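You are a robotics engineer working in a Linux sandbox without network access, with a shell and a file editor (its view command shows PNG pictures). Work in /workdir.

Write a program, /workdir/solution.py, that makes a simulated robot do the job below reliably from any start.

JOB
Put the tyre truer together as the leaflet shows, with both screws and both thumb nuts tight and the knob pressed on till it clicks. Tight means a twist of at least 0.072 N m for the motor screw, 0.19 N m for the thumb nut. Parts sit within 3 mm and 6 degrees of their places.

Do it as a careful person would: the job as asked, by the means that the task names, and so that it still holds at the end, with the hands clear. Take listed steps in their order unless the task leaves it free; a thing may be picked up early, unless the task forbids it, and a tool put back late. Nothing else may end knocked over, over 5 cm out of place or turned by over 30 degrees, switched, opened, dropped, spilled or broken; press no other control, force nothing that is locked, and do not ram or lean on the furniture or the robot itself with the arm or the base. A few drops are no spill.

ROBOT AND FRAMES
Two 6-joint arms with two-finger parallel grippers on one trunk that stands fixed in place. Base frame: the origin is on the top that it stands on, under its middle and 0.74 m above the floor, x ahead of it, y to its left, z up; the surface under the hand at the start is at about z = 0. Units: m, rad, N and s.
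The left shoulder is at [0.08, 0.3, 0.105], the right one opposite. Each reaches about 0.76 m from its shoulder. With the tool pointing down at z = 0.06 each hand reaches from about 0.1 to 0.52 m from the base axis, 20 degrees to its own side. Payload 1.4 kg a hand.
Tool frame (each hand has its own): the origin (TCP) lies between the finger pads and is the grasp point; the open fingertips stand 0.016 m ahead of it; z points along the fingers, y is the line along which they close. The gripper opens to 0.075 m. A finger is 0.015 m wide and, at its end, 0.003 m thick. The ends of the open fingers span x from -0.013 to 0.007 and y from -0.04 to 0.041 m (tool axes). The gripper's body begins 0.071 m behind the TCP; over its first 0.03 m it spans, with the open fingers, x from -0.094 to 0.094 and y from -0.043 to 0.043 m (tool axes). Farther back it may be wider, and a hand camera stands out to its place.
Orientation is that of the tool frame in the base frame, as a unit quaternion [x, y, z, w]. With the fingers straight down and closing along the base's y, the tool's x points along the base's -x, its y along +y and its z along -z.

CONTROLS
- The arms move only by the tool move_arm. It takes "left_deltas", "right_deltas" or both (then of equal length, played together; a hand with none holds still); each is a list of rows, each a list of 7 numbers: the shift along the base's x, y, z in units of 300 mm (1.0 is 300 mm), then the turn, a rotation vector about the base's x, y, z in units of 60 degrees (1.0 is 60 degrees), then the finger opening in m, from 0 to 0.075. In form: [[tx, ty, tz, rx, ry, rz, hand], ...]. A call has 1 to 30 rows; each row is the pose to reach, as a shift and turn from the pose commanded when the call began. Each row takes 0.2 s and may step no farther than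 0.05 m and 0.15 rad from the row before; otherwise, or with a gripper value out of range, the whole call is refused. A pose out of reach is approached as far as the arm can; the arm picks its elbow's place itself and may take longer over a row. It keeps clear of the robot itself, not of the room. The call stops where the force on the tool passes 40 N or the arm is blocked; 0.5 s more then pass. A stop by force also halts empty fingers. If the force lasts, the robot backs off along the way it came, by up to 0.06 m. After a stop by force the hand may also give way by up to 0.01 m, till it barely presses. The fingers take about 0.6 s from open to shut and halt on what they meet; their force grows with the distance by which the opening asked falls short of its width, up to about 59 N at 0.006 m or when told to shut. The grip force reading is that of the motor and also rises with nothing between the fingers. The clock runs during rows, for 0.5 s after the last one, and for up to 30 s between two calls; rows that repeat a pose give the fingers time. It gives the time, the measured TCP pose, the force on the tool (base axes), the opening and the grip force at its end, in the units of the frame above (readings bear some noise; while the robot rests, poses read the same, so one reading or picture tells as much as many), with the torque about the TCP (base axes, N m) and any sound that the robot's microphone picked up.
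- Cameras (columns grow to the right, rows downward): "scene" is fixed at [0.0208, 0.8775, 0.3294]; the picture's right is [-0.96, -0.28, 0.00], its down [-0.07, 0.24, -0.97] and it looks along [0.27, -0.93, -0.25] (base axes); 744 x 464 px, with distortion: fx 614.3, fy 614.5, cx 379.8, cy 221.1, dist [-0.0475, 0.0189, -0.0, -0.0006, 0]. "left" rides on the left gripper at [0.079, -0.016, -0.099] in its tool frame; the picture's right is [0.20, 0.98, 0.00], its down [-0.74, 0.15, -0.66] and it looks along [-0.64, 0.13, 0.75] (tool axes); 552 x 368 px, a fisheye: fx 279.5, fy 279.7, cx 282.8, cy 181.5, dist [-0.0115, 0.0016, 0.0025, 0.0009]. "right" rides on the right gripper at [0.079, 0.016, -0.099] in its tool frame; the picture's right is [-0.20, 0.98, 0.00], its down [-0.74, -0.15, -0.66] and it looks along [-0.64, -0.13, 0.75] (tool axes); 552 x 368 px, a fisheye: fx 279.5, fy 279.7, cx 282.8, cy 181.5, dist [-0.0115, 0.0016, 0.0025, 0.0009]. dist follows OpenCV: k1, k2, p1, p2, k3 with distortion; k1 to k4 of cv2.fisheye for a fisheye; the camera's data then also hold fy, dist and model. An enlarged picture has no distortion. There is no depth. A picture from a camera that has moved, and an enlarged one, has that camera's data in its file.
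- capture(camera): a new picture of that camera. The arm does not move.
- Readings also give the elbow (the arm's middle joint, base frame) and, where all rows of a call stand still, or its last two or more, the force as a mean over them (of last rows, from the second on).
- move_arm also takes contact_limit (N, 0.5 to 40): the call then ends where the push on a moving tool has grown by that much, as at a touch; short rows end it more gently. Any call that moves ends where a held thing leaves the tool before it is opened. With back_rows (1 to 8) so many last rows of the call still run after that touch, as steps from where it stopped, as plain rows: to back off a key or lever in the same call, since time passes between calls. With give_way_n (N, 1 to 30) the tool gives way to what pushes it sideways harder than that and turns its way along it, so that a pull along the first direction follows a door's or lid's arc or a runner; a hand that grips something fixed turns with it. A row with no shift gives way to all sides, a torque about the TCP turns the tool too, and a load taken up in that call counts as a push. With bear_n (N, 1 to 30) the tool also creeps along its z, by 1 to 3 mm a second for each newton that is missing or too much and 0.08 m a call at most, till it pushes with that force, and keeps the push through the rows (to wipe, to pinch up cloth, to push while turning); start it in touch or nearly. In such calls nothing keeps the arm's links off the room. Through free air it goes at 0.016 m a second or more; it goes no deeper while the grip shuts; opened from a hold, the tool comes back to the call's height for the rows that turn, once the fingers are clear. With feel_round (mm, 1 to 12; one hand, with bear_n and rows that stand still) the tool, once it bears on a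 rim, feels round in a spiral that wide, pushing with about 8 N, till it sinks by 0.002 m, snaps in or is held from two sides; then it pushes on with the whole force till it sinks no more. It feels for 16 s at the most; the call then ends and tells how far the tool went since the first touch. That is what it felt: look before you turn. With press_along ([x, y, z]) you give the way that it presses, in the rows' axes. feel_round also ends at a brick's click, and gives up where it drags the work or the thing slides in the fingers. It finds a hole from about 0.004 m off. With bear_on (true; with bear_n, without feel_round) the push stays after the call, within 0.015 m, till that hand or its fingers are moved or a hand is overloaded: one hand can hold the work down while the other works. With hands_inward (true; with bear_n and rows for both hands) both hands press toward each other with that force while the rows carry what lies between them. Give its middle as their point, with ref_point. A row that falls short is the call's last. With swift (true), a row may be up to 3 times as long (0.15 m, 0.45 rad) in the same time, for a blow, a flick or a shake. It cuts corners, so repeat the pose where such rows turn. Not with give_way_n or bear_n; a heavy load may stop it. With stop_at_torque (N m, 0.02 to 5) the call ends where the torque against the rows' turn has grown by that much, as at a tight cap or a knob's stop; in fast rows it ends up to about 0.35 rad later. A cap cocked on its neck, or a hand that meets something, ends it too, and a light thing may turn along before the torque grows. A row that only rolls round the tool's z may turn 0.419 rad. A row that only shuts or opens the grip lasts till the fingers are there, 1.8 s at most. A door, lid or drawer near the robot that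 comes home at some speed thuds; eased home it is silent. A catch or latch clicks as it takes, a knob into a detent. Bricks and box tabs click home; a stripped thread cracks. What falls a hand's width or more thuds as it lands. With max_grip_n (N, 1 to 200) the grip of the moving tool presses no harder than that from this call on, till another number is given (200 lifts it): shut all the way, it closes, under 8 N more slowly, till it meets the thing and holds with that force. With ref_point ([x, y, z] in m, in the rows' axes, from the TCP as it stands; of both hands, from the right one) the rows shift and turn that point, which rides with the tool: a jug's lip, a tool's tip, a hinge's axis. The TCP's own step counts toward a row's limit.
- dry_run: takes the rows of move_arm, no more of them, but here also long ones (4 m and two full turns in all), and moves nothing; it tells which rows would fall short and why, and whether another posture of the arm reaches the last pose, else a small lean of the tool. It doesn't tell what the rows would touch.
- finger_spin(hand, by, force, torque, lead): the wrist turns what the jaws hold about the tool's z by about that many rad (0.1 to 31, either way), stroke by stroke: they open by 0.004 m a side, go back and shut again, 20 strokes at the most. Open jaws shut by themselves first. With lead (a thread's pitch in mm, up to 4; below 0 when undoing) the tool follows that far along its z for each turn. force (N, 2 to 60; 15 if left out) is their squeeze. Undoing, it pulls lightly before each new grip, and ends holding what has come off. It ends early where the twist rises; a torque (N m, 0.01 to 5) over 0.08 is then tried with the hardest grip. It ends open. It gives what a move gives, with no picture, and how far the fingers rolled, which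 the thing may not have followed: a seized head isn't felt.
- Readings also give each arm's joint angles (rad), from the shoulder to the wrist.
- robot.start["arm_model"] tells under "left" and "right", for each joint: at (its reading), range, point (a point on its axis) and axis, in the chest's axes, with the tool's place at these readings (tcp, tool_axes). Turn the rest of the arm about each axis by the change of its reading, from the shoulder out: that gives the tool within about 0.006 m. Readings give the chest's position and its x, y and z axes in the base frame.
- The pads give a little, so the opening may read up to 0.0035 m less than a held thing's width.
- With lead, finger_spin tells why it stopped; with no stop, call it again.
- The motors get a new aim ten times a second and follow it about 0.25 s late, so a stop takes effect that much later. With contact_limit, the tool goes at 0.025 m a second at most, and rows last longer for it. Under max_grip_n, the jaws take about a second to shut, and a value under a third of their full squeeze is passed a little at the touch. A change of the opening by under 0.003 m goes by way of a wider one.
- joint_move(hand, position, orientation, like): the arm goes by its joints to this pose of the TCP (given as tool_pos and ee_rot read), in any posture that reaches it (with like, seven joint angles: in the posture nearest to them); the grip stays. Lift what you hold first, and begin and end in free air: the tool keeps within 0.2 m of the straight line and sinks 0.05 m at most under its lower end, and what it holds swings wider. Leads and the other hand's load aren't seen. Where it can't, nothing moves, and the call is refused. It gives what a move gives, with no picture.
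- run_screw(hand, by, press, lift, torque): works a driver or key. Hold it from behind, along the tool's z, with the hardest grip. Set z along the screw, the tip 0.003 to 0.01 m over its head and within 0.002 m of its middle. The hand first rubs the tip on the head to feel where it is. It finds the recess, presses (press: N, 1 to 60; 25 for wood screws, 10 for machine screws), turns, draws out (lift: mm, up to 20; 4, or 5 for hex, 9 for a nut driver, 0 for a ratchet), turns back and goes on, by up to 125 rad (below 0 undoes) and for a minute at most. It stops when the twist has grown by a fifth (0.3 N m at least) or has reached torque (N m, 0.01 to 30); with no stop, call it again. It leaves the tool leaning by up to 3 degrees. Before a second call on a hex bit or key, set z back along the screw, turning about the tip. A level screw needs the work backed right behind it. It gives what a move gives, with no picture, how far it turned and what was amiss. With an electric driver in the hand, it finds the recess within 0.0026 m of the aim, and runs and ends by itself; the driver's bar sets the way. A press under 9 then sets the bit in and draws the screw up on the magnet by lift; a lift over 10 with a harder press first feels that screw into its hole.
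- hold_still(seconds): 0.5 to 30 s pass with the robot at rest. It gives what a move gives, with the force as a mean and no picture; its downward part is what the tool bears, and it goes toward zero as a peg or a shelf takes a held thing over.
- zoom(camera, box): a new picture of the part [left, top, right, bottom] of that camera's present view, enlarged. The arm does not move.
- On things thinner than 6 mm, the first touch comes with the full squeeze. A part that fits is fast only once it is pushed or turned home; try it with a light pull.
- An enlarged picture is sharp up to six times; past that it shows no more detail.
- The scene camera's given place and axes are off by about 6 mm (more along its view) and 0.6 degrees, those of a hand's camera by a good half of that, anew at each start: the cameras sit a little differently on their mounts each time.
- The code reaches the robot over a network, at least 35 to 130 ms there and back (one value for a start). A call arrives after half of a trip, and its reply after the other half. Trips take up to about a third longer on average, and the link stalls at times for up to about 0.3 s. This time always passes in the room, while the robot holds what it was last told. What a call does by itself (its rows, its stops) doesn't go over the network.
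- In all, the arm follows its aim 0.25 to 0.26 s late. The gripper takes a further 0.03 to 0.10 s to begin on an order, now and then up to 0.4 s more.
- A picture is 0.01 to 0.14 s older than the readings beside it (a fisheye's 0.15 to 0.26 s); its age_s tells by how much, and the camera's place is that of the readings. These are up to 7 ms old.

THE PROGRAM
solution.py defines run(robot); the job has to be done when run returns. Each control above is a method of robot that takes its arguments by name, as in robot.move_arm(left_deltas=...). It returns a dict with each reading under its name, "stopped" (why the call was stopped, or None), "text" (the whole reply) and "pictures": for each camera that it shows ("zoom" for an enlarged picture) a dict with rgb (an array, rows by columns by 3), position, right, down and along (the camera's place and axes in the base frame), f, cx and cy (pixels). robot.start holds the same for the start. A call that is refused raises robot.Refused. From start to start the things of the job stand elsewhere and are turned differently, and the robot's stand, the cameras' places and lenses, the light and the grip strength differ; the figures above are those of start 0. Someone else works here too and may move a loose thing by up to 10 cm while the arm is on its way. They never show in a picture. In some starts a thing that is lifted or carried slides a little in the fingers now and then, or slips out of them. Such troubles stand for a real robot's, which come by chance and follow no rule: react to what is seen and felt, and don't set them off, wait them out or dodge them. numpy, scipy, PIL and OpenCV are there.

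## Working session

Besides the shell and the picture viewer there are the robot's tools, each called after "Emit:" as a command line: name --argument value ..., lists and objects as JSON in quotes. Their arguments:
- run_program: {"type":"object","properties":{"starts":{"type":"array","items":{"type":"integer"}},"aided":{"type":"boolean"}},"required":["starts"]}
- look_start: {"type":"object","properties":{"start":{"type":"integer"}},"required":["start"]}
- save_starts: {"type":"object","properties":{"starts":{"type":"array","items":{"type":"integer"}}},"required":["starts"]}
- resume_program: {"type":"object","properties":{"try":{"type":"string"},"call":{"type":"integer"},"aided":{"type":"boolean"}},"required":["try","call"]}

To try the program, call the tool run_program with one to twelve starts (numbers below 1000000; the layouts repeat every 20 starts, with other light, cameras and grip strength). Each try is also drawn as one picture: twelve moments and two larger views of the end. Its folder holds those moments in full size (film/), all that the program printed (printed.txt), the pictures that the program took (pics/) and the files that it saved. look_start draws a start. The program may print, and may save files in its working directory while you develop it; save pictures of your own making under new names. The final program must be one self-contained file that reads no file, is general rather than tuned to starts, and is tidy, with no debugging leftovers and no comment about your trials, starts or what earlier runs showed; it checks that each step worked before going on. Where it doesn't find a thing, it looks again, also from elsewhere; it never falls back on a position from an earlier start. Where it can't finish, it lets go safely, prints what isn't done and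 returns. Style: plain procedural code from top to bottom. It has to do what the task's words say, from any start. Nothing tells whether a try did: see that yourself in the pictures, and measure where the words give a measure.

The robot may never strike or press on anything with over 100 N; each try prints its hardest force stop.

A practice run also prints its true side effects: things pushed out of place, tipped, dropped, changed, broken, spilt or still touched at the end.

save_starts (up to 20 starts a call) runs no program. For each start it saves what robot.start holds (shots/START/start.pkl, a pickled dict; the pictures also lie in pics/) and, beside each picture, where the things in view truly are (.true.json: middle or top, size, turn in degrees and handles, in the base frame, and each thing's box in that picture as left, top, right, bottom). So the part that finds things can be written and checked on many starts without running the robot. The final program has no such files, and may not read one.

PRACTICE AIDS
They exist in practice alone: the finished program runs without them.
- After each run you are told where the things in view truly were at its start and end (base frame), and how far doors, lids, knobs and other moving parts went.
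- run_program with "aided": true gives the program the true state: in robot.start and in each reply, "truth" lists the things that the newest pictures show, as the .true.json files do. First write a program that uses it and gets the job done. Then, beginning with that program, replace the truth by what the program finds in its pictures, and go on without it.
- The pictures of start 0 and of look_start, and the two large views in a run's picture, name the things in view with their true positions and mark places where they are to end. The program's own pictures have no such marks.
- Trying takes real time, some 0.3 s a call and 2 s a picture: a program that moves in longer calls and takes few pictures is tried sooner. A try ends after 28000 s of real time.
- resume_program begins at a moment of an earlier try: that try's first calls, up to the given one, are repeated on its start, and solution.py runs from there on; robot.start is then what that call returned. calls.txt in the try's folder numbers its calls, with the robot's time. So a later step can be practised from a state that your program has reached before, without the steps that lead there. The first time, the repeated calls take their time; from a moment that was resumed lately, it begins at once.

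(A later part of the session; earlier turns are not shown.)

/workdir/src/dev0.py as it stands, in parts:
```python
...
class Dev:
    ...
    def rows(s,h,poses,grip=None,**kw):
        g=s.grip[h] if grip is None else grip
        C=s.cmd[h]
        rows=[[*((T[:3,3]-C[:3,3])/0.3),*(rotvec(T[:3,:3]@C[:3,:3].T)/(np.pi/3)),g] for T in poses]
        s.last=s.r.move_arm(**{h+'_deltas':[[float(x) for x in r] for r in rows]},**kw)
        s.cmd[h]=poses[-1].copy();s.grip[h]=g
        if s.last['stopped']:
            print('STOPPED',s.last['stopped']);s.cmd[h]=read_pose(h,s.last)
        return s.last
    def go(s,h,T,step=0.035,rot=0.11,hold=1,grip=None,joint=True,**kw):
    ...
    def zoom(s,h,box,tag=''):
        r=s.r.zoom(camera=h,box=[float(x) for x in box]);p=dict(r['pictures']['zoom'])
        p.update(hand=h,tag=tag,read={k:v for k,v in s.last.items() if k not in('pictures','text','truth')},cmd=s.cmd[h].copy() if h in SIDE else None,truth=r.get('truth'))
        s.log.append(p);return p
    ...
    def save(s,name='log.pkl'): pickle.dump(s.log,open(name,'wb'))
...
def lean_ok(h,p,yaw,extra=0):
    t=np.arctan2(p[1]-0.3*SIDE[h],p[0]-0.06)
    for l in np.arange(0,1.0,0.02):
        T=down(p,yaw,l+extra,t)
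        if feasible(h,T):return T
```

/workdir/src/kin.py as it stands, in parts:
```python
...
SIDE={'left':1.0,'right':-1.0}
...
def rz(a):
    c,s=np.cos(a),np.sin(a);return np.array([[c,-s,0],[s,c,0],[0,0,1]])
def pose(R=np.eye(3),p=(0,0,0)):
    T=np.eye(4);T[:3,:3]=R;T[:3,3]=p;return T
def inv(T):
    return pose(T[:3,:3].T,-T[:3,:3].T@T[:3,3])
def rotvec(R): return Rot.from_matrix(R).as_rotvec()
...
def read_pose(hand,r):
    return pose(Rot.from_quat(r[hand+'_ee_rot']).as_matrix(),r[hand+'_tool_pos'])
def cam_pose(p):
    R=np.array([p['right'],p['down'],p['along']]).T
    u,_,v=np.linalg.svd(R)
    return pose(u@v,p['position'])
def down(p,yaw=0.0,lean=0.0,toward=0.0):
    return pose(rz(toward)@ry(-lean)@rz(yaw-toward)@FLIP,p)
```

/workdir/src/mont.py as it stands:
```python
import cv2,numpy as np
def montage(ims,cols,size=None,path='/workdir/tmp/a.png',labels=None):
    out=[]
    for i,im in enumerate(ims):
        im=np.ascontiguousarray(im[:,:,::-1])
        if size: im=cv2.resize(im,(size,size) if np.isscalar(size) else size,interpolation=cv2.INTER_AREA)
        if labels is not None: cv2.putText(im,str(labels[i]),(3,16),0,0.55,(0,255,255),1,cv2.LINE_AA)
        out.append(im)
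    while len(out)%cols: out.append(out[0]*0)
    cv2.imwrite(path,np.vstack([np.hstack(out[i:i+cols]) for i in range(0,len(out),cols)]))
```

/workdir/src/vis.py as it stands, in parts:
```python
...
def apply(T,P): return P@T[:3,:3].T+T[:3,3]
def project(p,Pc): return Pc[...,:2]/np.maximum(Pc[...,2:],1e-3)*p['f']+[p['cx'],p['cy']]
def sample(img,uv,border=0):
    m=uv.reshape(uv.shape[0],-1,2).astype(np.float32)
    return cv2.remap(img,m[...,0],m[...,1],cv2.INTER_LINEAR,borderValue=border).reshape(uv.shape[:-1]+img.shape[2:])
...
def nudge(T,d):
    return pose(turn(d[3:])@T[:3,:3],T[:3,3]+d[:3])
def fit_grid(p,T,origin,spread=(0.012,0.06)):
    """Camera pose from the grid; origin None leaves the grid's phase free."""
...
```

```bash
cd /workdir; cat > src/edge.py <<'E'
from vis import *
def box(x0,x1,y0,y1,z0,z1,look=''): return dict(kind='box',lo=np.array([x0,y0,z0])/1e3,hi=np.array([x1,y1,z1])/1e3,look=look)
def rod(axis,at,a0,a1,r,r1=None,look=''):
    c=np.insert(np.array(at,float),axis,0)/1e3
    return dict(kind='rod',axis=axis,c=c,a=(a0/1e3,a1/1e3),r=(r/1e3,(r if r1 is None else r1)/1e3),look=look)
def hole(at,z,r,look='dark'): return dict(kind='hole',c=np.array([*at,z])/1e3,r=r/1e3,look=look)
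def outline(s,eye,gap):
    """Edge points, tangents and whether they face the eye."""
    E=np.eye(3);P,Tn,F=[],[],[]
    def spread(length,least=2):
        n=max(least,int(length/gap+0.4137));return (np.arange(n)+0.5)/n
    if s['kind']=='box':
        b=np.array([s['lo'],s['hi']]);front=np.array([eye<b[0],eye>b[1]])
        for k in range(3):
            i,j=(k+1)%3,(k+2)%3;u=spread(b[1,k]-b[0,k],1)
            for si in (0,1):
                for sj in (0,1):
                    p=np.zeros((len(u),3));p[:,k]=b[0,k]+u*(b[1,k]-b[0,k]);p[:,i]=b[si,i];p[:,j]=b[sj,j]
                    P.append(p);Tn.append(np.tile(E[k],(len(u),1)));F.append(np.full(len(u),front[si,i]|front[sj,j]))
    elif s['kind']=='hole':
        t=2*np.pi*spread(2*np.pi*s['r'],16);n=np.c_[np.cos(t),np.sin(t),0*t]
        P.append(s['c']+s['r']*n);Tn.append(np.cross(E[2],n));F.append(np.full(len(t),eye[2]>s['c'][2]))
    else:
        k=s['axis'];ax,e1,e2=E[k],E[(k+1)%3],E[(k+2)%3];slope=(s['r'][0]-s['r'][1])/(s['a'][1]-s['a'][0])
        for end in (0,1):
            t=2*np.pi*spread(2*np.pi*s['r'][end],16);n=np.outer(np.cos(t),e1)+np.outer(np.sin(t),e2)
            p=s['c']+s['a'][end]*ax+s['r'][end]*n
            P.append(p);Tn.append(np.cross(ax,n));F.append((((eye-p)*(n+slope*ax)).sum(1)>0)|((eye[k]-s['a'][end])*(2*end-1)>0))
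        v=eye-s['c']-s['a'][0]*ax;c=(s['r'][0]-slope*v[k])/max(np.hypot(v@e1,v@e2),1e-6)
        u=spread(s['a'][1]-s['a'][0],1)[:,None]
        for sign in (-1,1):
            t=np.arctan2(v@e2,v@e1)+sign*np.arccos(np.clip(c,-1,1));n=np.cos(t)*e1+np.sin(t)*e2
            a,b=[s['c']+s['a'][end]*ax+s['r'][end]*n for end in (0,1)]
            P.append(a+u*(b-a));Tn.append(np.tile((b-a)/np.linalg.norm(b-a),(len(u),1)));F.append(np.full(len(u),abs(c)<0.95))
    return np.vstack(P),np.vstack(Tn),np.concatenate(F)
def entry(s,eye,D,grow=0.0):
    """Where rays eye+t*D first enter the solid (inf if they miss)."""
    with np.errstate(divide='ignore',invalid='ignore'):
        if s['kind']=='box':
            a,b=(s['lo']-grow-eye)/D,(s['hi']+grow-eye)/D
            t0,t1=np.minimum(a,b).max(1),np.maximum(a,b).min(1)
        elif s['kind']=='rod':
            k=s['axis'];o=np.delete(eye-s['c'],k);d=np.delete(D,k,1)
            A=(d*d).sum(1);B=d@o;root=np.sqrt(B*B-A*(o@o-(min(s['r'])+grow)**2))
            a,b=(s['a'][0]-grow-eye[k])/D[:,k],(s['a'][1]+grow-eye[k])/D[:,k]
            t0,t1=np.maximum((-B-root)/A,np.minimum(a,b)),np.minimum((-B+root)/A,np.maximum(a,b))
        else: return np.full(len(D),np.inf)
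        return np.where((t0<t1)&(t0>0),t0,np.inf)
def all_edges(model,eye,gap):
    parts=[outline(s,eye,gap) for s in model]
    idx=np.concatenate([np.full(len(q[0]),i) for i,q in enumerate(parts)])
    return np.vstack([q[0] for q in parts]),np.vstack([q[1] for q in parts]),np.concatenate([q[2] for q in parts]),idx
def hidden(model,eye,P,grow=-0.0002):
    out=np.zeros(len(P),bool)
    for s in model: out|=entry(s,eye,P-eye,grow)<1
    return out
def profiles(img,uv,nrm,reach,width=2.0,step=0.5):
    s=np.arange(-reach,reach+step/2,step);tan=np.c_[-nrm[:,1],nrm[:,0]]
    pts=uv[:,None,None]+s[None,:,None,None]*nrm[:,None,None]+np.linspace(-width,width,3)[None,None,:,None]*tan[:,None,None]
    return s,sample(img,pts).mean(2)
def image_normals(p,Pc,Tc):
    uv=project(p,Pc);t=project(p,Pc+1e-4*Tc)-uv;t/=np.linalg.norm(t,axis=1,keepdims=True)+1e-12
    return uv,np.c_[-t[:,1],t[:,0]]
def tone(p):
    if 'tone' not in p: p['tone']=cv2.GaussianBlur(np.sqrt(p['rgb'].astype(np.float32)/255),(0,0),0.7)
    return p['tone']
def find_edges(p,uv,nrm,reach):
    s,prof=profiles(tone(p),uv,nrm,reach+1.5)
    g=np.linalg.norm(prof[:,4:]-prof[:,:-4],axis=2);s=s[2:-2]
    peak=np.zeros_like(g,bool);peak[:,1:-1]=(g[:,1:-1]>g[:,:-2])&(g[:,1:-1]>=g[:,2:])
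    score=np.where(peak,np.sqrt(g)*np.exp(-0.5*(s/(0.7*reach))**2),0)
    j=np.clip(score.argmax(1),1,len(s)-2);k=np.arange(len(uv))
    a,b,c=g[k,j-1],g[k,j],g[k,j+1]
    return s[j]+0.25*np.clip((a-c)/np.minimum(a+c-2*b,-1e-6),-2,2),np.where(score.max(1)>0,b,0)
def draw(p,model,O,C,img=None,gap=0.0007,col=(0,255,255)):
    img=p['rgb'].copy() if img is None else img
    M=inv(C)@O;eye=inv(M)[:3,3];P,Tn,F,idx=all_edges(model,eye,gap);ok=F&~hidden(model,eye,P)
    for u in project(p,apply(M,P[ok])):
        x,y=int(round(u[0])),int(round(u[1]))
        if 0<=x<img.shape[1] and 0<=y<img.shape[0]:cv2.circle(img,(x,y),1,col,-1)
    return img
E
cat > src/dimfit.py <<'E'
from edge import *
from mont import *
import pickle
def dimfit(pics,build,par,O,fixed=(),reaches=(14,10,7,5,4,3,3,2.5,2.5),cam_sig=(0.0003,0.001),free=(0,1,5),skip=('x',),gap=0.0015):
    names=[k for k in par if k not in fixed];par=dict(par)
    keys=sorted({tuple(p['T'].ravel()) for p in pics});ci=[keys.index(tuple(p['T'].ravel())) for p in pics]
    cd=np.zeros((len(keys),6));n=len(names);par0=dict(par)
    for reach in reaches:
        N=n+6+6*len(keys);H=np.zeros((N,N));g=np.zeros(N);E=[]
        model=build(**par);pert=[build(**{**par,k:par[k]+1e-3}) for k in names]
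        for p,c in zip(pics,ci):
            C=nudge(p['T'],cd[c]);M=inv(C)@O;eye=inv(M)[:3,3]
            P,Tn,F,idx=all_edges(model,eye,gap)
            Pc=apply(M,P);uv,nr=image_normals(p,Pc,Tn@M[:3,:3].T)
            ok=F&~hidden(model,eye,P)&(uv>5).all(1)&(uv<np.array(p['rgb'].shape[1::-1])-5).all(1)&np.array([model[i]['look'] not in skip for i in idx])
            if 'block' in p: ok&=sample(p['block'],uv[None])[0]==0
            if ok.sum()<5:continue
            uv,nr=uv[ok],nr[ok];e,st=find_edges(p,uv,nr,reach)
            Jm=np.zeros((ok.sum(),N))
            for j,m in enumerate(pert):
                Q=all_edges(m,eye,gap)[0]
                if len(Q)==len(P):Jm[:,j]=((project(p,apply(M,Q[ok]))-uv)*nr).sum(1)/1e-3
            for j in range(6):
                d=np.eye(6)[j]*1e-6
                Jm[:,n+j]=((project(p,apply(inv(C)@nudge(O,d),P[ok]))-uv)*nr).sum(1)/1e-6
                Jm[:,n+6+6*c+j]=((project(p,apply(inv(nudge(C,d))@O,P[ok]))-uv)*nr).sum(1)/1e-6
            w=np.clip((st-0.02)/0.1,0,1)/(1+(e/(0.35*reach))**2)**2/1.5**2
            H+=Jm.T@(Jm*w[:,None]);g+=Jm.T@(w*e);E.append(e[st>0.05])
        pr=np.r_[np.full(n,1/1.5**2),[1 if j in free else 1e14 for j in range(6)],np.tile(np.repeat(1/np.array(cam_sig)**2,3),len(keys))]
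        cur=np.r_[[par[k]-par0[k] for k in names],np.zeros(6),cd.ravel()]
        d=np.linalg.solve(H+np.diag(pr),g-pr*cur)
        for k,x in zip(names,d):par[k]+=x
        O=nudge(O,d[n:n+6]);cd+=d[n+6:].reshape(-1,6)
    sd=np.sqrt(np.diag(np.linalg.inv(H+np.diag(pr))));E=np.concatenate(E)
    print(' '.join(f'{k}={par[k]:.2f}({s:.2f})' for k,s in zip(names,sd)))
    print('O',O[:3,3],np.degrees(rotvec(O[:3,:3])),'mad',np.median(abs(E)),'cams',(cd.std(0)*1000).round(2))
    return par,O,[nudge(p['T'],cd[c]) for p,c in zip(pics,ci)]
E
cat > tmp/fit1.py <<'E'
import sys;sys.path.insert(0,'src')
from dimfit import *
L=pickle.load(open('data/close11.pkl','rb'))
def motor(x0,x1,y0,y1,t,h1,h3,h4x,h4y,rh,cx0,cx1,cw,ay,az,g0,g1,rg,c0,l0,l1,c1,e1,rc,rl,re):
    return [box(x0,x1,y0,y1,0,t),hole((h1,0),t,rh),hole((0,0),t,rh),hole((h3,0),t,rh),hole((h4x,h4y),t,rh),
      box(cx0,cx1,ay-cw,ay+cw,t,az-8),rod(0,(ay,az),g0,g1,rg),rod(0,(ay,az),c0,l0,rc),rod(0,(ay,az),l0,l1,rl),rod(0,(ay,az),l1,c1,rc),rod(0,(ay,az),c1,e1,re)]
par=dict(x0=-31.6,x1=31.7,y0=-40.7,y1=8,t=5,h1=-20,h3=20,h4x=24,h4y=-32,rh=2.8,cx0=-28,cx1=6,cw=8.5,ay=-28.7,az=26,g0=-40.3,g1=-34,rg=17,c0=-29.5,l0=-21,l1=-1.5,c1=6.5,e1=12,rc=13,rl=13.3,re=12.7)
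O=pose(rz(np.radians(-4)),[0.402,0.222,0.006])@pose(p=[0.005,0.0188,0])
pics=[p for p in L if p['tag']=='motor0']
par,O,C=dimfit(pics,motor,par,O)
ims=[draw(p,motor(**par),O,c) for p,c in zip(pics,C)][2:5]
def bed(hx,hy,z,bx0,bx1,by0,by1,bz,px0,px1,py,pw,pz,sx,sy,sz,sr,kx,ky,kz,kr,kt,hx1,hy1,hy2,rh,ax,ay,bx,by,lx,ly,pinz,pr,pt,s0,s1,szz,ps):
    m=[box(-hx,hx,-hy,hy,z-0.1,z),box(bx0,bx1,by0,by1,z,bz),rod(2,(kx,ky),bz,kz-2,kr),rod(2,(kx,ky),kz-2,kz,kr,kt),hole((hx1,hy1),z,rh),hole((hx1,hy2),z,rh)]
    for s in (-1,1):
        m+=[box(px0,px1,s*py-pw,s*py+pw,z,szz),box(px0,s0,s*py-pw,s*py+pw,szz,pz),box(s1,px1,s*py-pw,s*py+pw,szz,pz),rod(2,(sx,s*sy),pz,sz-0.8,sr,look='x'),rod(2,(sx,s*sy),sz-0.8,sz,sr,ps)]
    for a in [(ax,ay),(bx,by),(lx,ly),(lx,-ly)]:
        m+=[rod(2,a,z,pinz-2,pr),rod(2,a,pinz-2,pinz,pr,pt)]
    return m
par=dict(hx=65.7,hy=81.7,z=16,bx0=19.5,bx1=60,by0=36,by1=77,bz=35.7,px0=-18.6,px1=6,py=26,pw=4.3,pz=47,sx=-1,sy=26,sz=74,sr=2.5,kx=39,ky=57,kz=46.3,kr=3,kt=1.6,hx1=52.4,hy1=-57.6,hy2=-17.8,rh=2.3,ax=20.6,ay=-61,bx=52.3,by=-37.5,lx=-35.6,ly=38,pinz=26.5,pr=2.5,pt=1.2,s0=-14,s1=-8,szz=40,ps=2)
pics=[p for p in L[:56] if p['tag'].startswith('bed')]
par,O,C=dimfit(pics,bed,par,pose(np.eye(3),[0.378,0.075,0.006]))
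ims+=[draw(p,bed(**par),O,c) for p,c in zip(pics,C) if any(p is L[i] for i in (34,37,42))]
montage(ims,3)
E
time python3 tmp/fit1.py
```

```text
x0=-32.18(0.07) x1=31.91(0.06) y0=-41.04(0.05) y1=8.00(0.03) t=4.58(0.06) h1=-20.05(0.07) h3=20.06(0.07) h4x=24.03(0.08) h4y=-32.05(0.08) rh=2.69(0.02) cx0=-27.95(0.13) cx1=5.80(0.14) cw=8.99(0.13) ay=-28.49(0.04) az=25.61(0.06) g0=-41.32(0.07) g1=-34.73(0.07) rg=16.98(0.03) c0=-30.22(0.06) l0=-22.16(0.06) l1=-2.10(0.06) c1=6.03(0.06) e1=11.89(0.06) rc=14.04(0.03) rl=14.03(0.04) re=13.48(0.04)
O [0.4085 0.2405 0.006 ] [ 0.    -0.    -3.571] mad 0.2963811904191971 cams [0.19 0.11 0.14 0.49 0.41 0.26]
hx=66.11(0.04) hy=82.08(0.05) z=15.50(0.16) bx0=19.90(0.04) bx1=60.95(0.06) by0=36.00(1.50) by1=77.79(0.05) bz=34.93(0.16) px0=-18.79(0.02) px1=5.97(0.02) py=26.06(0.02) pw=4.94(0.01) pz=46.02(0.14) sx=-0.97(0.03) sy=26.07(0.02) sz=73.98(0.13) sr=2.55(0.02) kx=39.18(0.03) ky=57.12(0.03) kz=46.00(0.14) kr=2.99(0.01) kt=1.83(0.02) hx1=52.40(1.50) hy1=-57.60(1.50) hy2=-17.80(1.50) rh=2.30(1.50) ax=20.14(0.03) ay=-62.10(0.04) bx=52.19(0.04) by=-38.08(0.03) lx=-35.98(0.03) ly=38.09(0.03) pinz=27.01(0.15) pr=2.49(0.01) pt=1.31(0.02) s0=-13.30(0.03) s1=-8.52(0.03) szz=39.73(0.15) ps=2.16(0.02)
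O [0.3782 0.0754 0.006 ] [ 0.     -0.      0.0227] mad 0.3068344369530678 cams [0.17 0.15 0.12 0.7  1.23 0.26]
real	0m42.510s
user	1m16.664s
sys	0m0.397s
```

View /workdir/tmp/a.png

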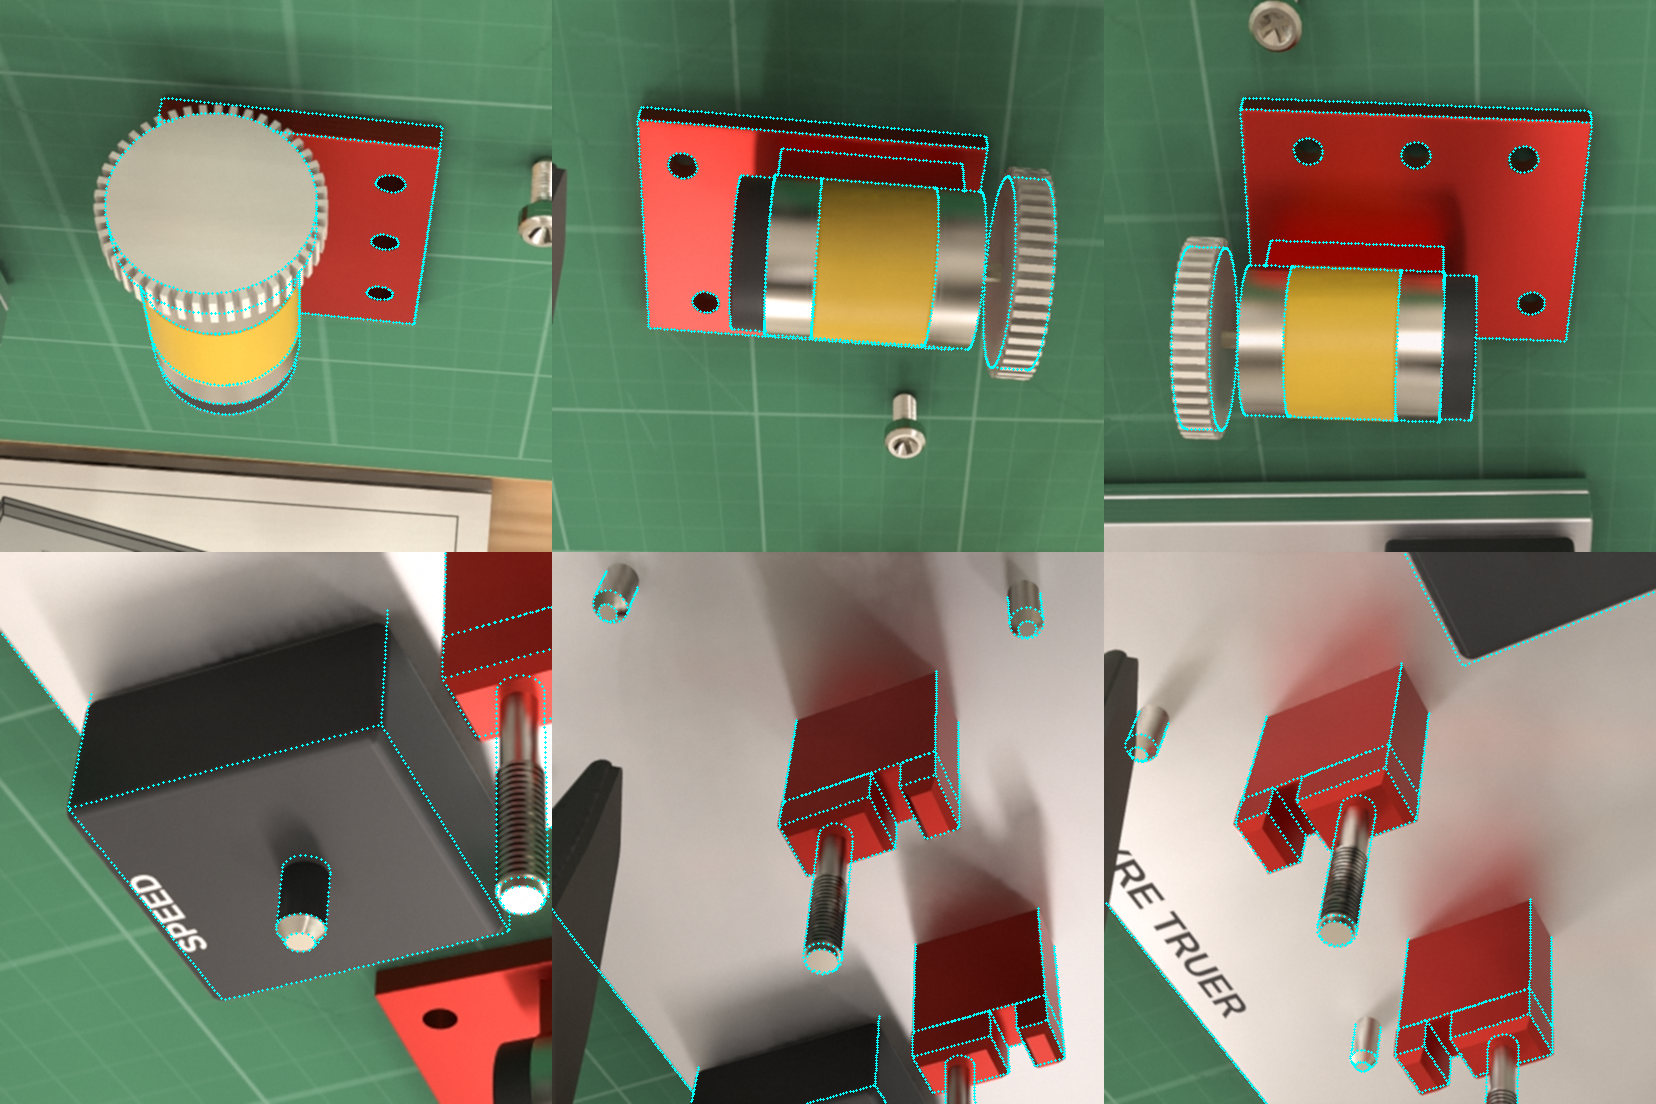

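```bash
cd /workdir
python3 - <<'E'
s=open('src/dev0.py').read()
s=s.replace("        if s.last['stopped']:\n","        if any('out of reach' in k for k in s.last):print('SHORT');s.cmd[h]=read_pose(h,s.last)\n        if s.last['stopped']:\n")
open('src/dev0.py','w').write(s)
E
cat > solution.py <<'E'
import sys;sys.path.insert(0,'/workdir/src')
from dev0 import *
from vis import *
def run(robot):
    d=Dev(robot)
    for h in SIDE:
        p=d.cmd[h][:3,3]+[0,0,0.05]
        d.go(h,lean_ok(h,p,0))
    d.go('right',lean_ok('right',[0.25,-0.42,0.17],0))
    S=robot.start['pictures']['scene']
    p=np.array([0.3,0.45,0.1]);d.go('left',lean_ok('left',p+[0,0,0.05],0))
    u=project(S,apply(inv(cam_pose(S)),p+[0,0,0.035]))
    for yaw,g in [(0.27,0.075),(0.27+np.pi/2,0.009),(0.27+np.pi/2,0.075),(0.27-np.pi/2,0.009),(0.27-np.pi/4,0.009)]:
        d.go('left',down(p,yaw),grip=g,hold=8)
        z=d.zoom('scene',[u[0]-130,u[1]-90,u[0]+130,u[1]+90],'side')
        w=d.zoom('left',[80,0,480,200],'wide')
    for h in SIDE:
        d.go(h,down([0.3,0.42*SIDE[h],0.1],0))
        for g in (0.075,0.04,0.02,0.0):
            d.go(h,d.cmd[h],grip=g,hold=6)
            d.zoom(h,[100,80,460,360],'fing');d.zoom(h,[190,110,380,250],'tip')
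        d.go(h,d.cmd[h],grip=0.075,hold=4)
    jobs={'left':[('screw',[0.291,0.353,0.014],0.012,0.125)],
          'right':[('nut',[0.357,-0.308,0.013],0.02,0.08),('block',[0.274,-0.212,0.025],0.065,0.1)]}
    o=np.array([0.37,0.075])
    for h in SIDE:
        for name,c,half,z in jobs[h]:
            c=np.array(c);t=np.arctan2(c[1]-0.3*SIDE[h],c[0]-0.06)
            views=[(0,0.03,0),(0,-0.05,0),(0.8,0,0),(1.6,-0.06,0),(1.6,-0.1,0),(-0.8,0,0),(-1.6,-0.06,0),(-1.6,-0.1,0)]
            for k,(yaw,off,lean) in enumerate(views):
                p=c+rz(t+yaw)@[off,0,0];p[2]=z
                T=lean_ok(h,p,t+yaw)
                if T is None or p[0]>0.5:continue
                d.go(h,T,hold=8)
                w=d.zoom(h,[80,0,480,200],'wide');f=fit_grid(w,cam_pose(w),o)
                if f is None:continue
                C=f['T'];w['T']=C
                q=apply(inv(C),c);u=q[:2]/q[2];ww=half/q[2]
                pts=np.array([u+[-ww,0],u+[ww,0],u+[0,ww],u+[0,-ww]]);r=np.linalg.norm(pts,axis=1,keepdims=True)
                px=pts/r*np.arctan(r)*279.5+[282.8,181.5]
                b=np.clip([*px.min(0),*px.max(0)],0,[552,368,552,368])
                if b[2]-b[0]<10 or b[3]-b[1]<10:continue
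                zm=d.zoom(h,b,f'{name}0');zm['T']=C
    d.save()
E
```

```text
(no output)
```

Emit:
run_program --starts '[0]' --aided true

```text
start 0: the program ran to its end; ended at 153 s after 120 calls; force stops 0; side effects: none; picture: runs/007_start0/film.png
truly, at the start (base frame, m): truer motor middle [0.389, 0.254, 0.027], turned 161.0 degrees; wheel spindle middle [0.475, -0.292, 0.021], turned -177.0 degrees; spindle clamp middle [0.195, 0.158, 0.013], turned 172.0 degrees; abrasive block middle [0.274, -0.212, 0.025], turned -9.0 degrees; motor screw middle [0.464, 0.151, 0.014], turned 57.0 degrees; motor screw middle [0.291, 0.353, 0.014], turned 135.0 degrees; thumb nut middle [0.357, -0.308, 0.013], turned -19.0 degrees; thumb nut middle [0.458, -0.184, 0.013], turned -9.0 degrees; speed knob middle [0.255, 0.203, 0.014], turned -146.0 degrees; stubby screwdriver middle [0.389, 0.371, 0.054], turned 76.0 degrees; truer bed middle [0.378, 0.075, 0.043], turned -90.0 degrees; truer work board middle [0.37, 0.075, 0.02], turned -90.0 degrees; truer leaflet middle [0.645, 0.058, 0.133], turned -91.0 degrees
truly, at the end (base frame, m): truer motor middle [0.389, 0.254, 0.027], turned 161.0 degrees; wheel spindle middle [0.475, -0.292, 0.021], turned -177.0 degrees; spindle clamp middle [0.195, 0.158, 0.013], turned 172.0 degrees; abrasive block middle [0.274, -0.212, 0.025], turned -9.0 degrees; motor screw middle [0.464, 0.151, 0.014], turned 57.0 degrees; motor screw middle [0.291, 0.353, 0.014], turned 135.0 degrees; thumb nut middle [0.357, -0.308, 0.013], turned -19.0 degrees; thumb nut middle [0.458, -0.184, 0.013], turned -9.0 degrees; speed knob middle [0.255, 0.203, 0.014], turned -146.0 degrees; stubby screwdriver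 middle [0.389, 0.371, 0.054], turned 76.0 degrees; truer bed middle [0.378, 0.075, 0.043], turned -90.0 degrees; truer work board middle [0.37, 0.075, 0.02], turned -90.0 degrees; truer leaflet middle [0.645, 0.058, 0.133], turned -91.0 degrees
```

```bash
cd /workdir; cp runs/007_start0/log.pkl data/close0.pkl; cat > tmp/t.py <<'E'
import sys;sys.path.insert(0,'src')
from vis import *
from mont import *
import pickle
L=pickle.load(open('data/close0.pkl','rb'))
from collections import defaultdict
D=defaultdict(list)
for i,p in enumerate(L):
    if p['tag']!='wide':D[p['tag']].append(i)
print(dict(D))
I=D['side'][:4]
montage([L[i]['rgb'] for i in I],2,labels=I)
I=[10,16,11,15,17,25]
montage([L[i]['rgb'] for i in I],3,labels=I,path='tmp/b.png')
for i in D['side']:print(L[i]['f'],L[i]['rgb'].shape)
E
python3 tmp/t.py
```

```text
{'side': [0, 2, 4, 6, 8], 'fing': [10, 12, 14, 16, 18, 20, 22, 24], 'tip': [11, 13, 15, 17, 19, 21, 23, 25], 'screw0': [27, 29, 31, 33, 35, 37, 39, 41], 'nut0': [43, 45, 47, 49, 51, 53, 55, 57], 'block0': [59, 61, 63, 65, 67, 69, 71, 73]}
1556.5 (462, 744, 3)
1556.5 (462, 744, 3)
1556.5 (462, 744, 3)
1556.5 (462, 744, 3)
1556.5 (462, 744, 3)
```

View /workdir/tmp/a.png

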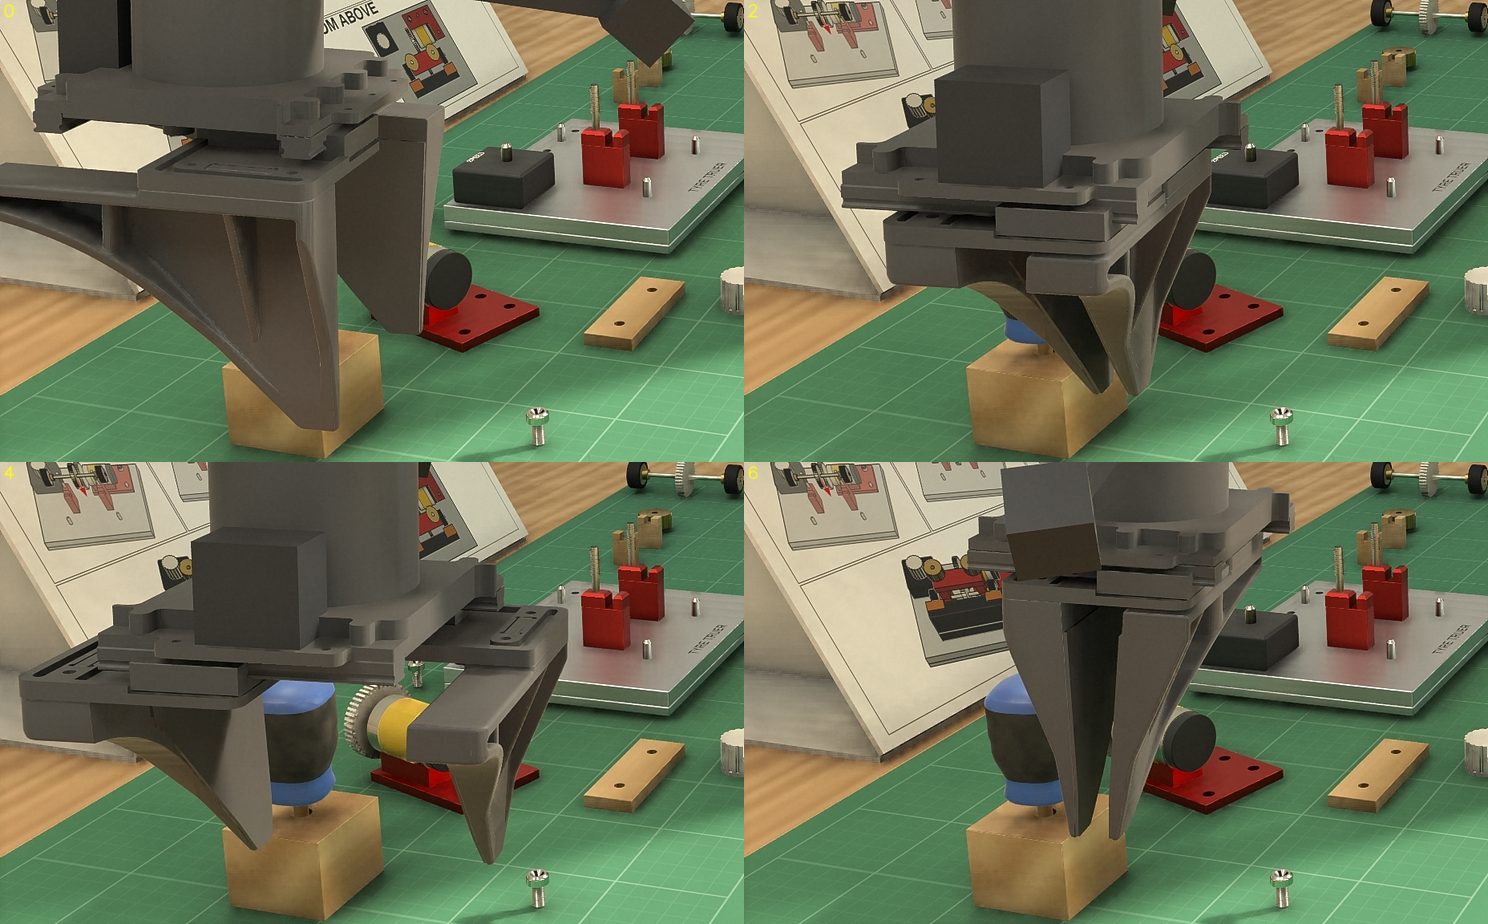

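View /workdir/tmp/b.png

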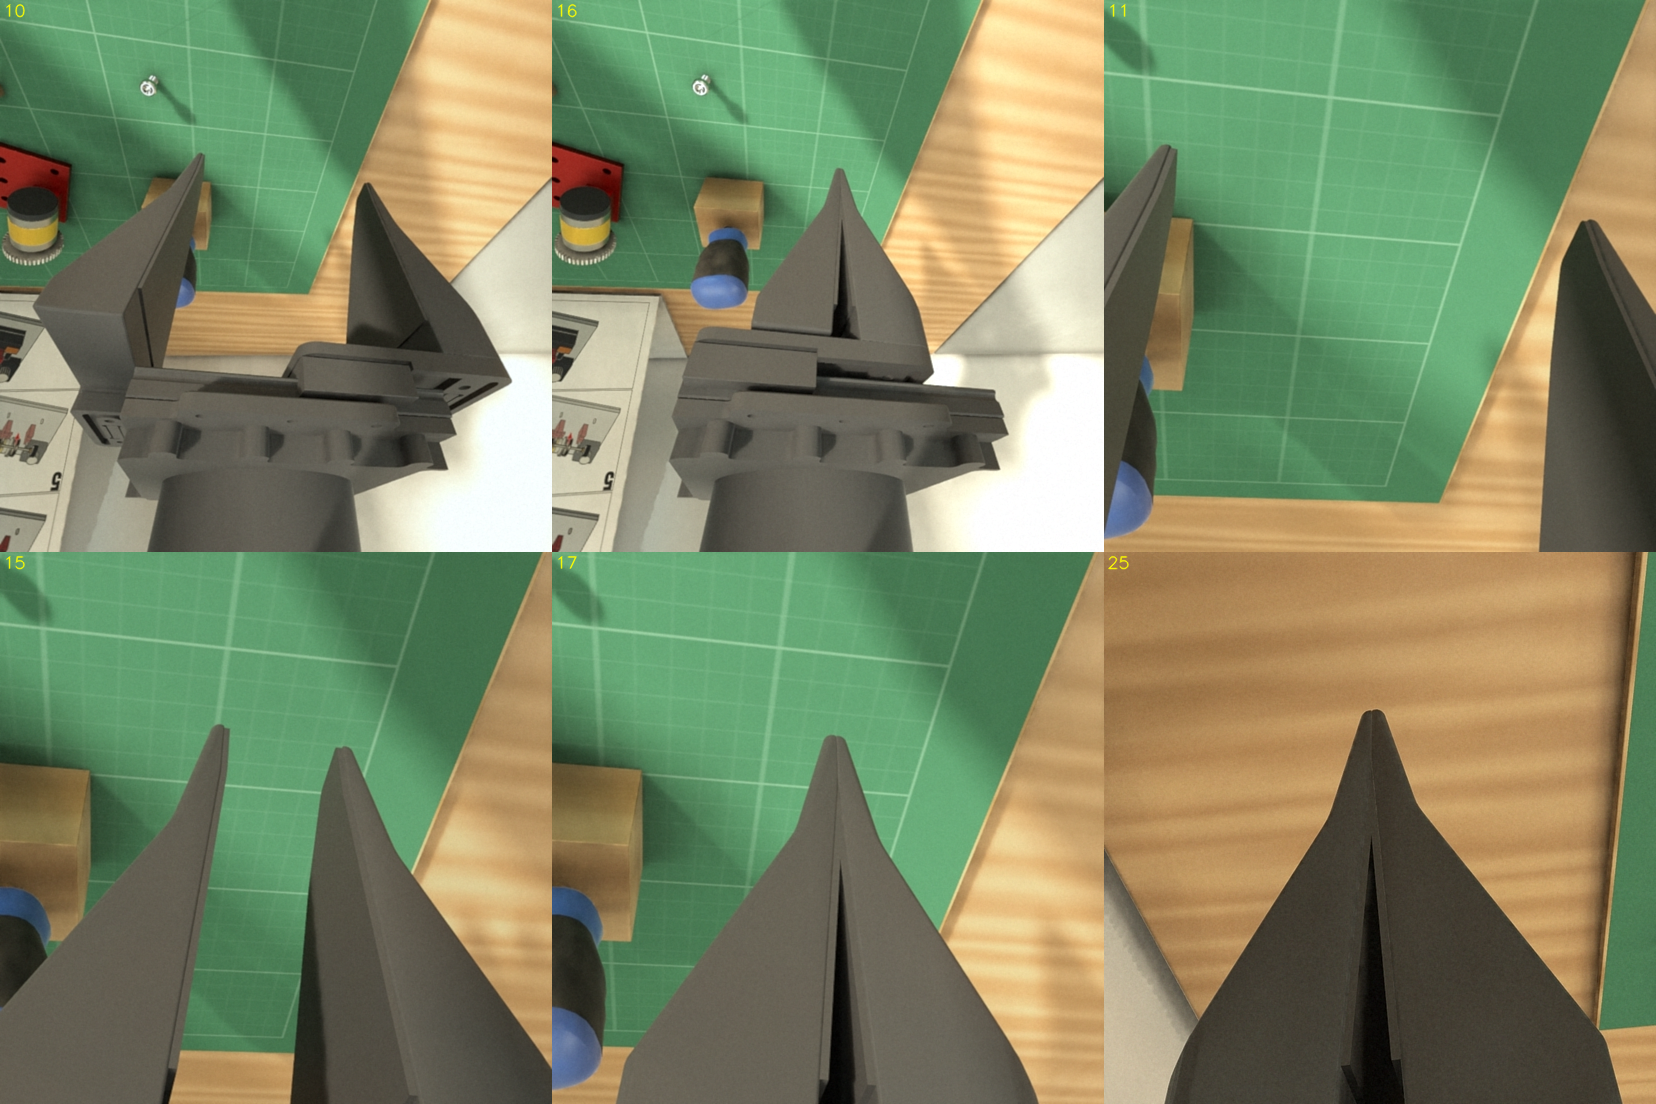

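```bash
cd /workdir; cat >> src/vis.py <<'E'
def mount(h):
    s=SIDE[h];R=np.array([[0.2028*s,0.9792,0],[-0.7387,0.153*s,-0.6564],[-0.6428,0.1331*s,0.7544]]).T
    u,_,v=np.linalg.svd(R);return pose(u@v,[0.0792,-0.016*s,-0.0995])
E
cat > tmp/t.py <<'E'
import sys;sys.path.insert(0,'src')
from vis import *
from mont import *
import pickle
L=pickle.load(open('data/close0.pkl','rb'))
def onplane(p,C,u,v,k,val):
    d=C[:3,:3]@[(u-p['cx'])/p['f'],(v-p['cy'])/p['f'],1];return (C[:3,3]+d*(val-C[k,3])/d[k])*1000
p=L[0];C=inv(read_pose('left',p['read']))@cam_pose(p)
ref=onplane(p,C,337,429,1,0.04)
for u in [(337,429),(302,428),(268,392),(232,355),(180,303),(100,253),(0,222),(337,215)]:print(u,(onplane(p,C,*u,1,0.04)-ref+[7,0,16]).round(1))
print('far finger');ref=onplane(p,C,420,333,1,-0.0375)
for u in [(420,333),(388,333),(339,262),(424,142)]:print(u,(onplane(p,C,*u,1,-0.0375)-ref+[7,0,16]).round(1))
print('own cam, closed')
for i,pts in ((17,[(836,736),(826,740),(796,833),(630,1052),(846,741),(878,836),(1020,1048),(840,870),(827,1080),(865,1085)]),(25,[(1372,710),(1362,715),(1328,823),(1188,1038),(1385,715),(1417,806),(1605,1040)])):
    p=L[i];h=p['hand']
    for u in pts:print(u,onplane(p,mount(h),u[0]%552,u[1]%552,0,0.007).round(1))
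print([(p['read'][p['hand']+'_finger_gap'],p['read'][p['hand']+'_finger_force']) for p in L if p['tag']=='tip'])
I=[59,61,65,67,71,73]
montage([L[i]['rgb'] for i in I]+[L[i]['rgb'] for i in (43,49,51,27,33,35)],4,size=414,labels=I+[43,49,51,27,33,35])
E
python3 tmp/t.py
```

```text
(337, 429) [ 7.  0. 16.]
(302, 428) [-4.2  0.  15.9]
(268, 392) [-14.1   0.    3.4]
(232, 355) [-24.5   0.   -9.2]
(180, 303) [-39.3   0.  -26.6]
(100, 253) [-62.7   0.  -42.9]
(0, 222) [-92.8   0.  -52.7]
(337, 215) [ 12.    0.  -56.8]
far finger
(420, 333) [ 7.  0. 16.]
(388, 333) [-4.8  0.  16.2]
(339, 262) [-21.    0.  -11.5]
(424, 142) [ 12.5   0.  -57.9]
own cam, closed
(836, 736) [ 7.   1.6 11.4]
(826, 740) [ 7.  -0.2  9.7]
(796, 833) [  7.   -4.8 -15.8]
(630, 1052) [  7.  -21.5 -54.5]
(846, 741) [ 7.   3.4 10.4]
(878, 836) [  7.    7.7 -13.5]
(1020, 1048) [  7.   23.1 -48.2]
(840, 870) [  7.    1.7 -22.2]
(827, 1080) [  7.   -0.4 -55.2]
(865, 1085) [  7.    3.8 -55.3]
(1372, 710) [ 7.   0.9 19.1]
(1362, 715) [ 7. -1. 18.]
(1328, 823) [  7.   -6.  -10.9]
(1188, 1038) [  7.  -21.6 -47. ]
(1385, 715) [ 7.   3.3 16.6]
(1417, 806) [  7.    7.8 -10.3]
(1605, 1040) [  7.   25.9 -53.7]
[(0.0746, 0.0), (0.0396, 0.0), (0.0197, 0.0), (0.0, 45.0), (0.0749, 0.0), (0.0401, 0.1), (0.0199, 0.0), (0.0, 44.8)]
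```

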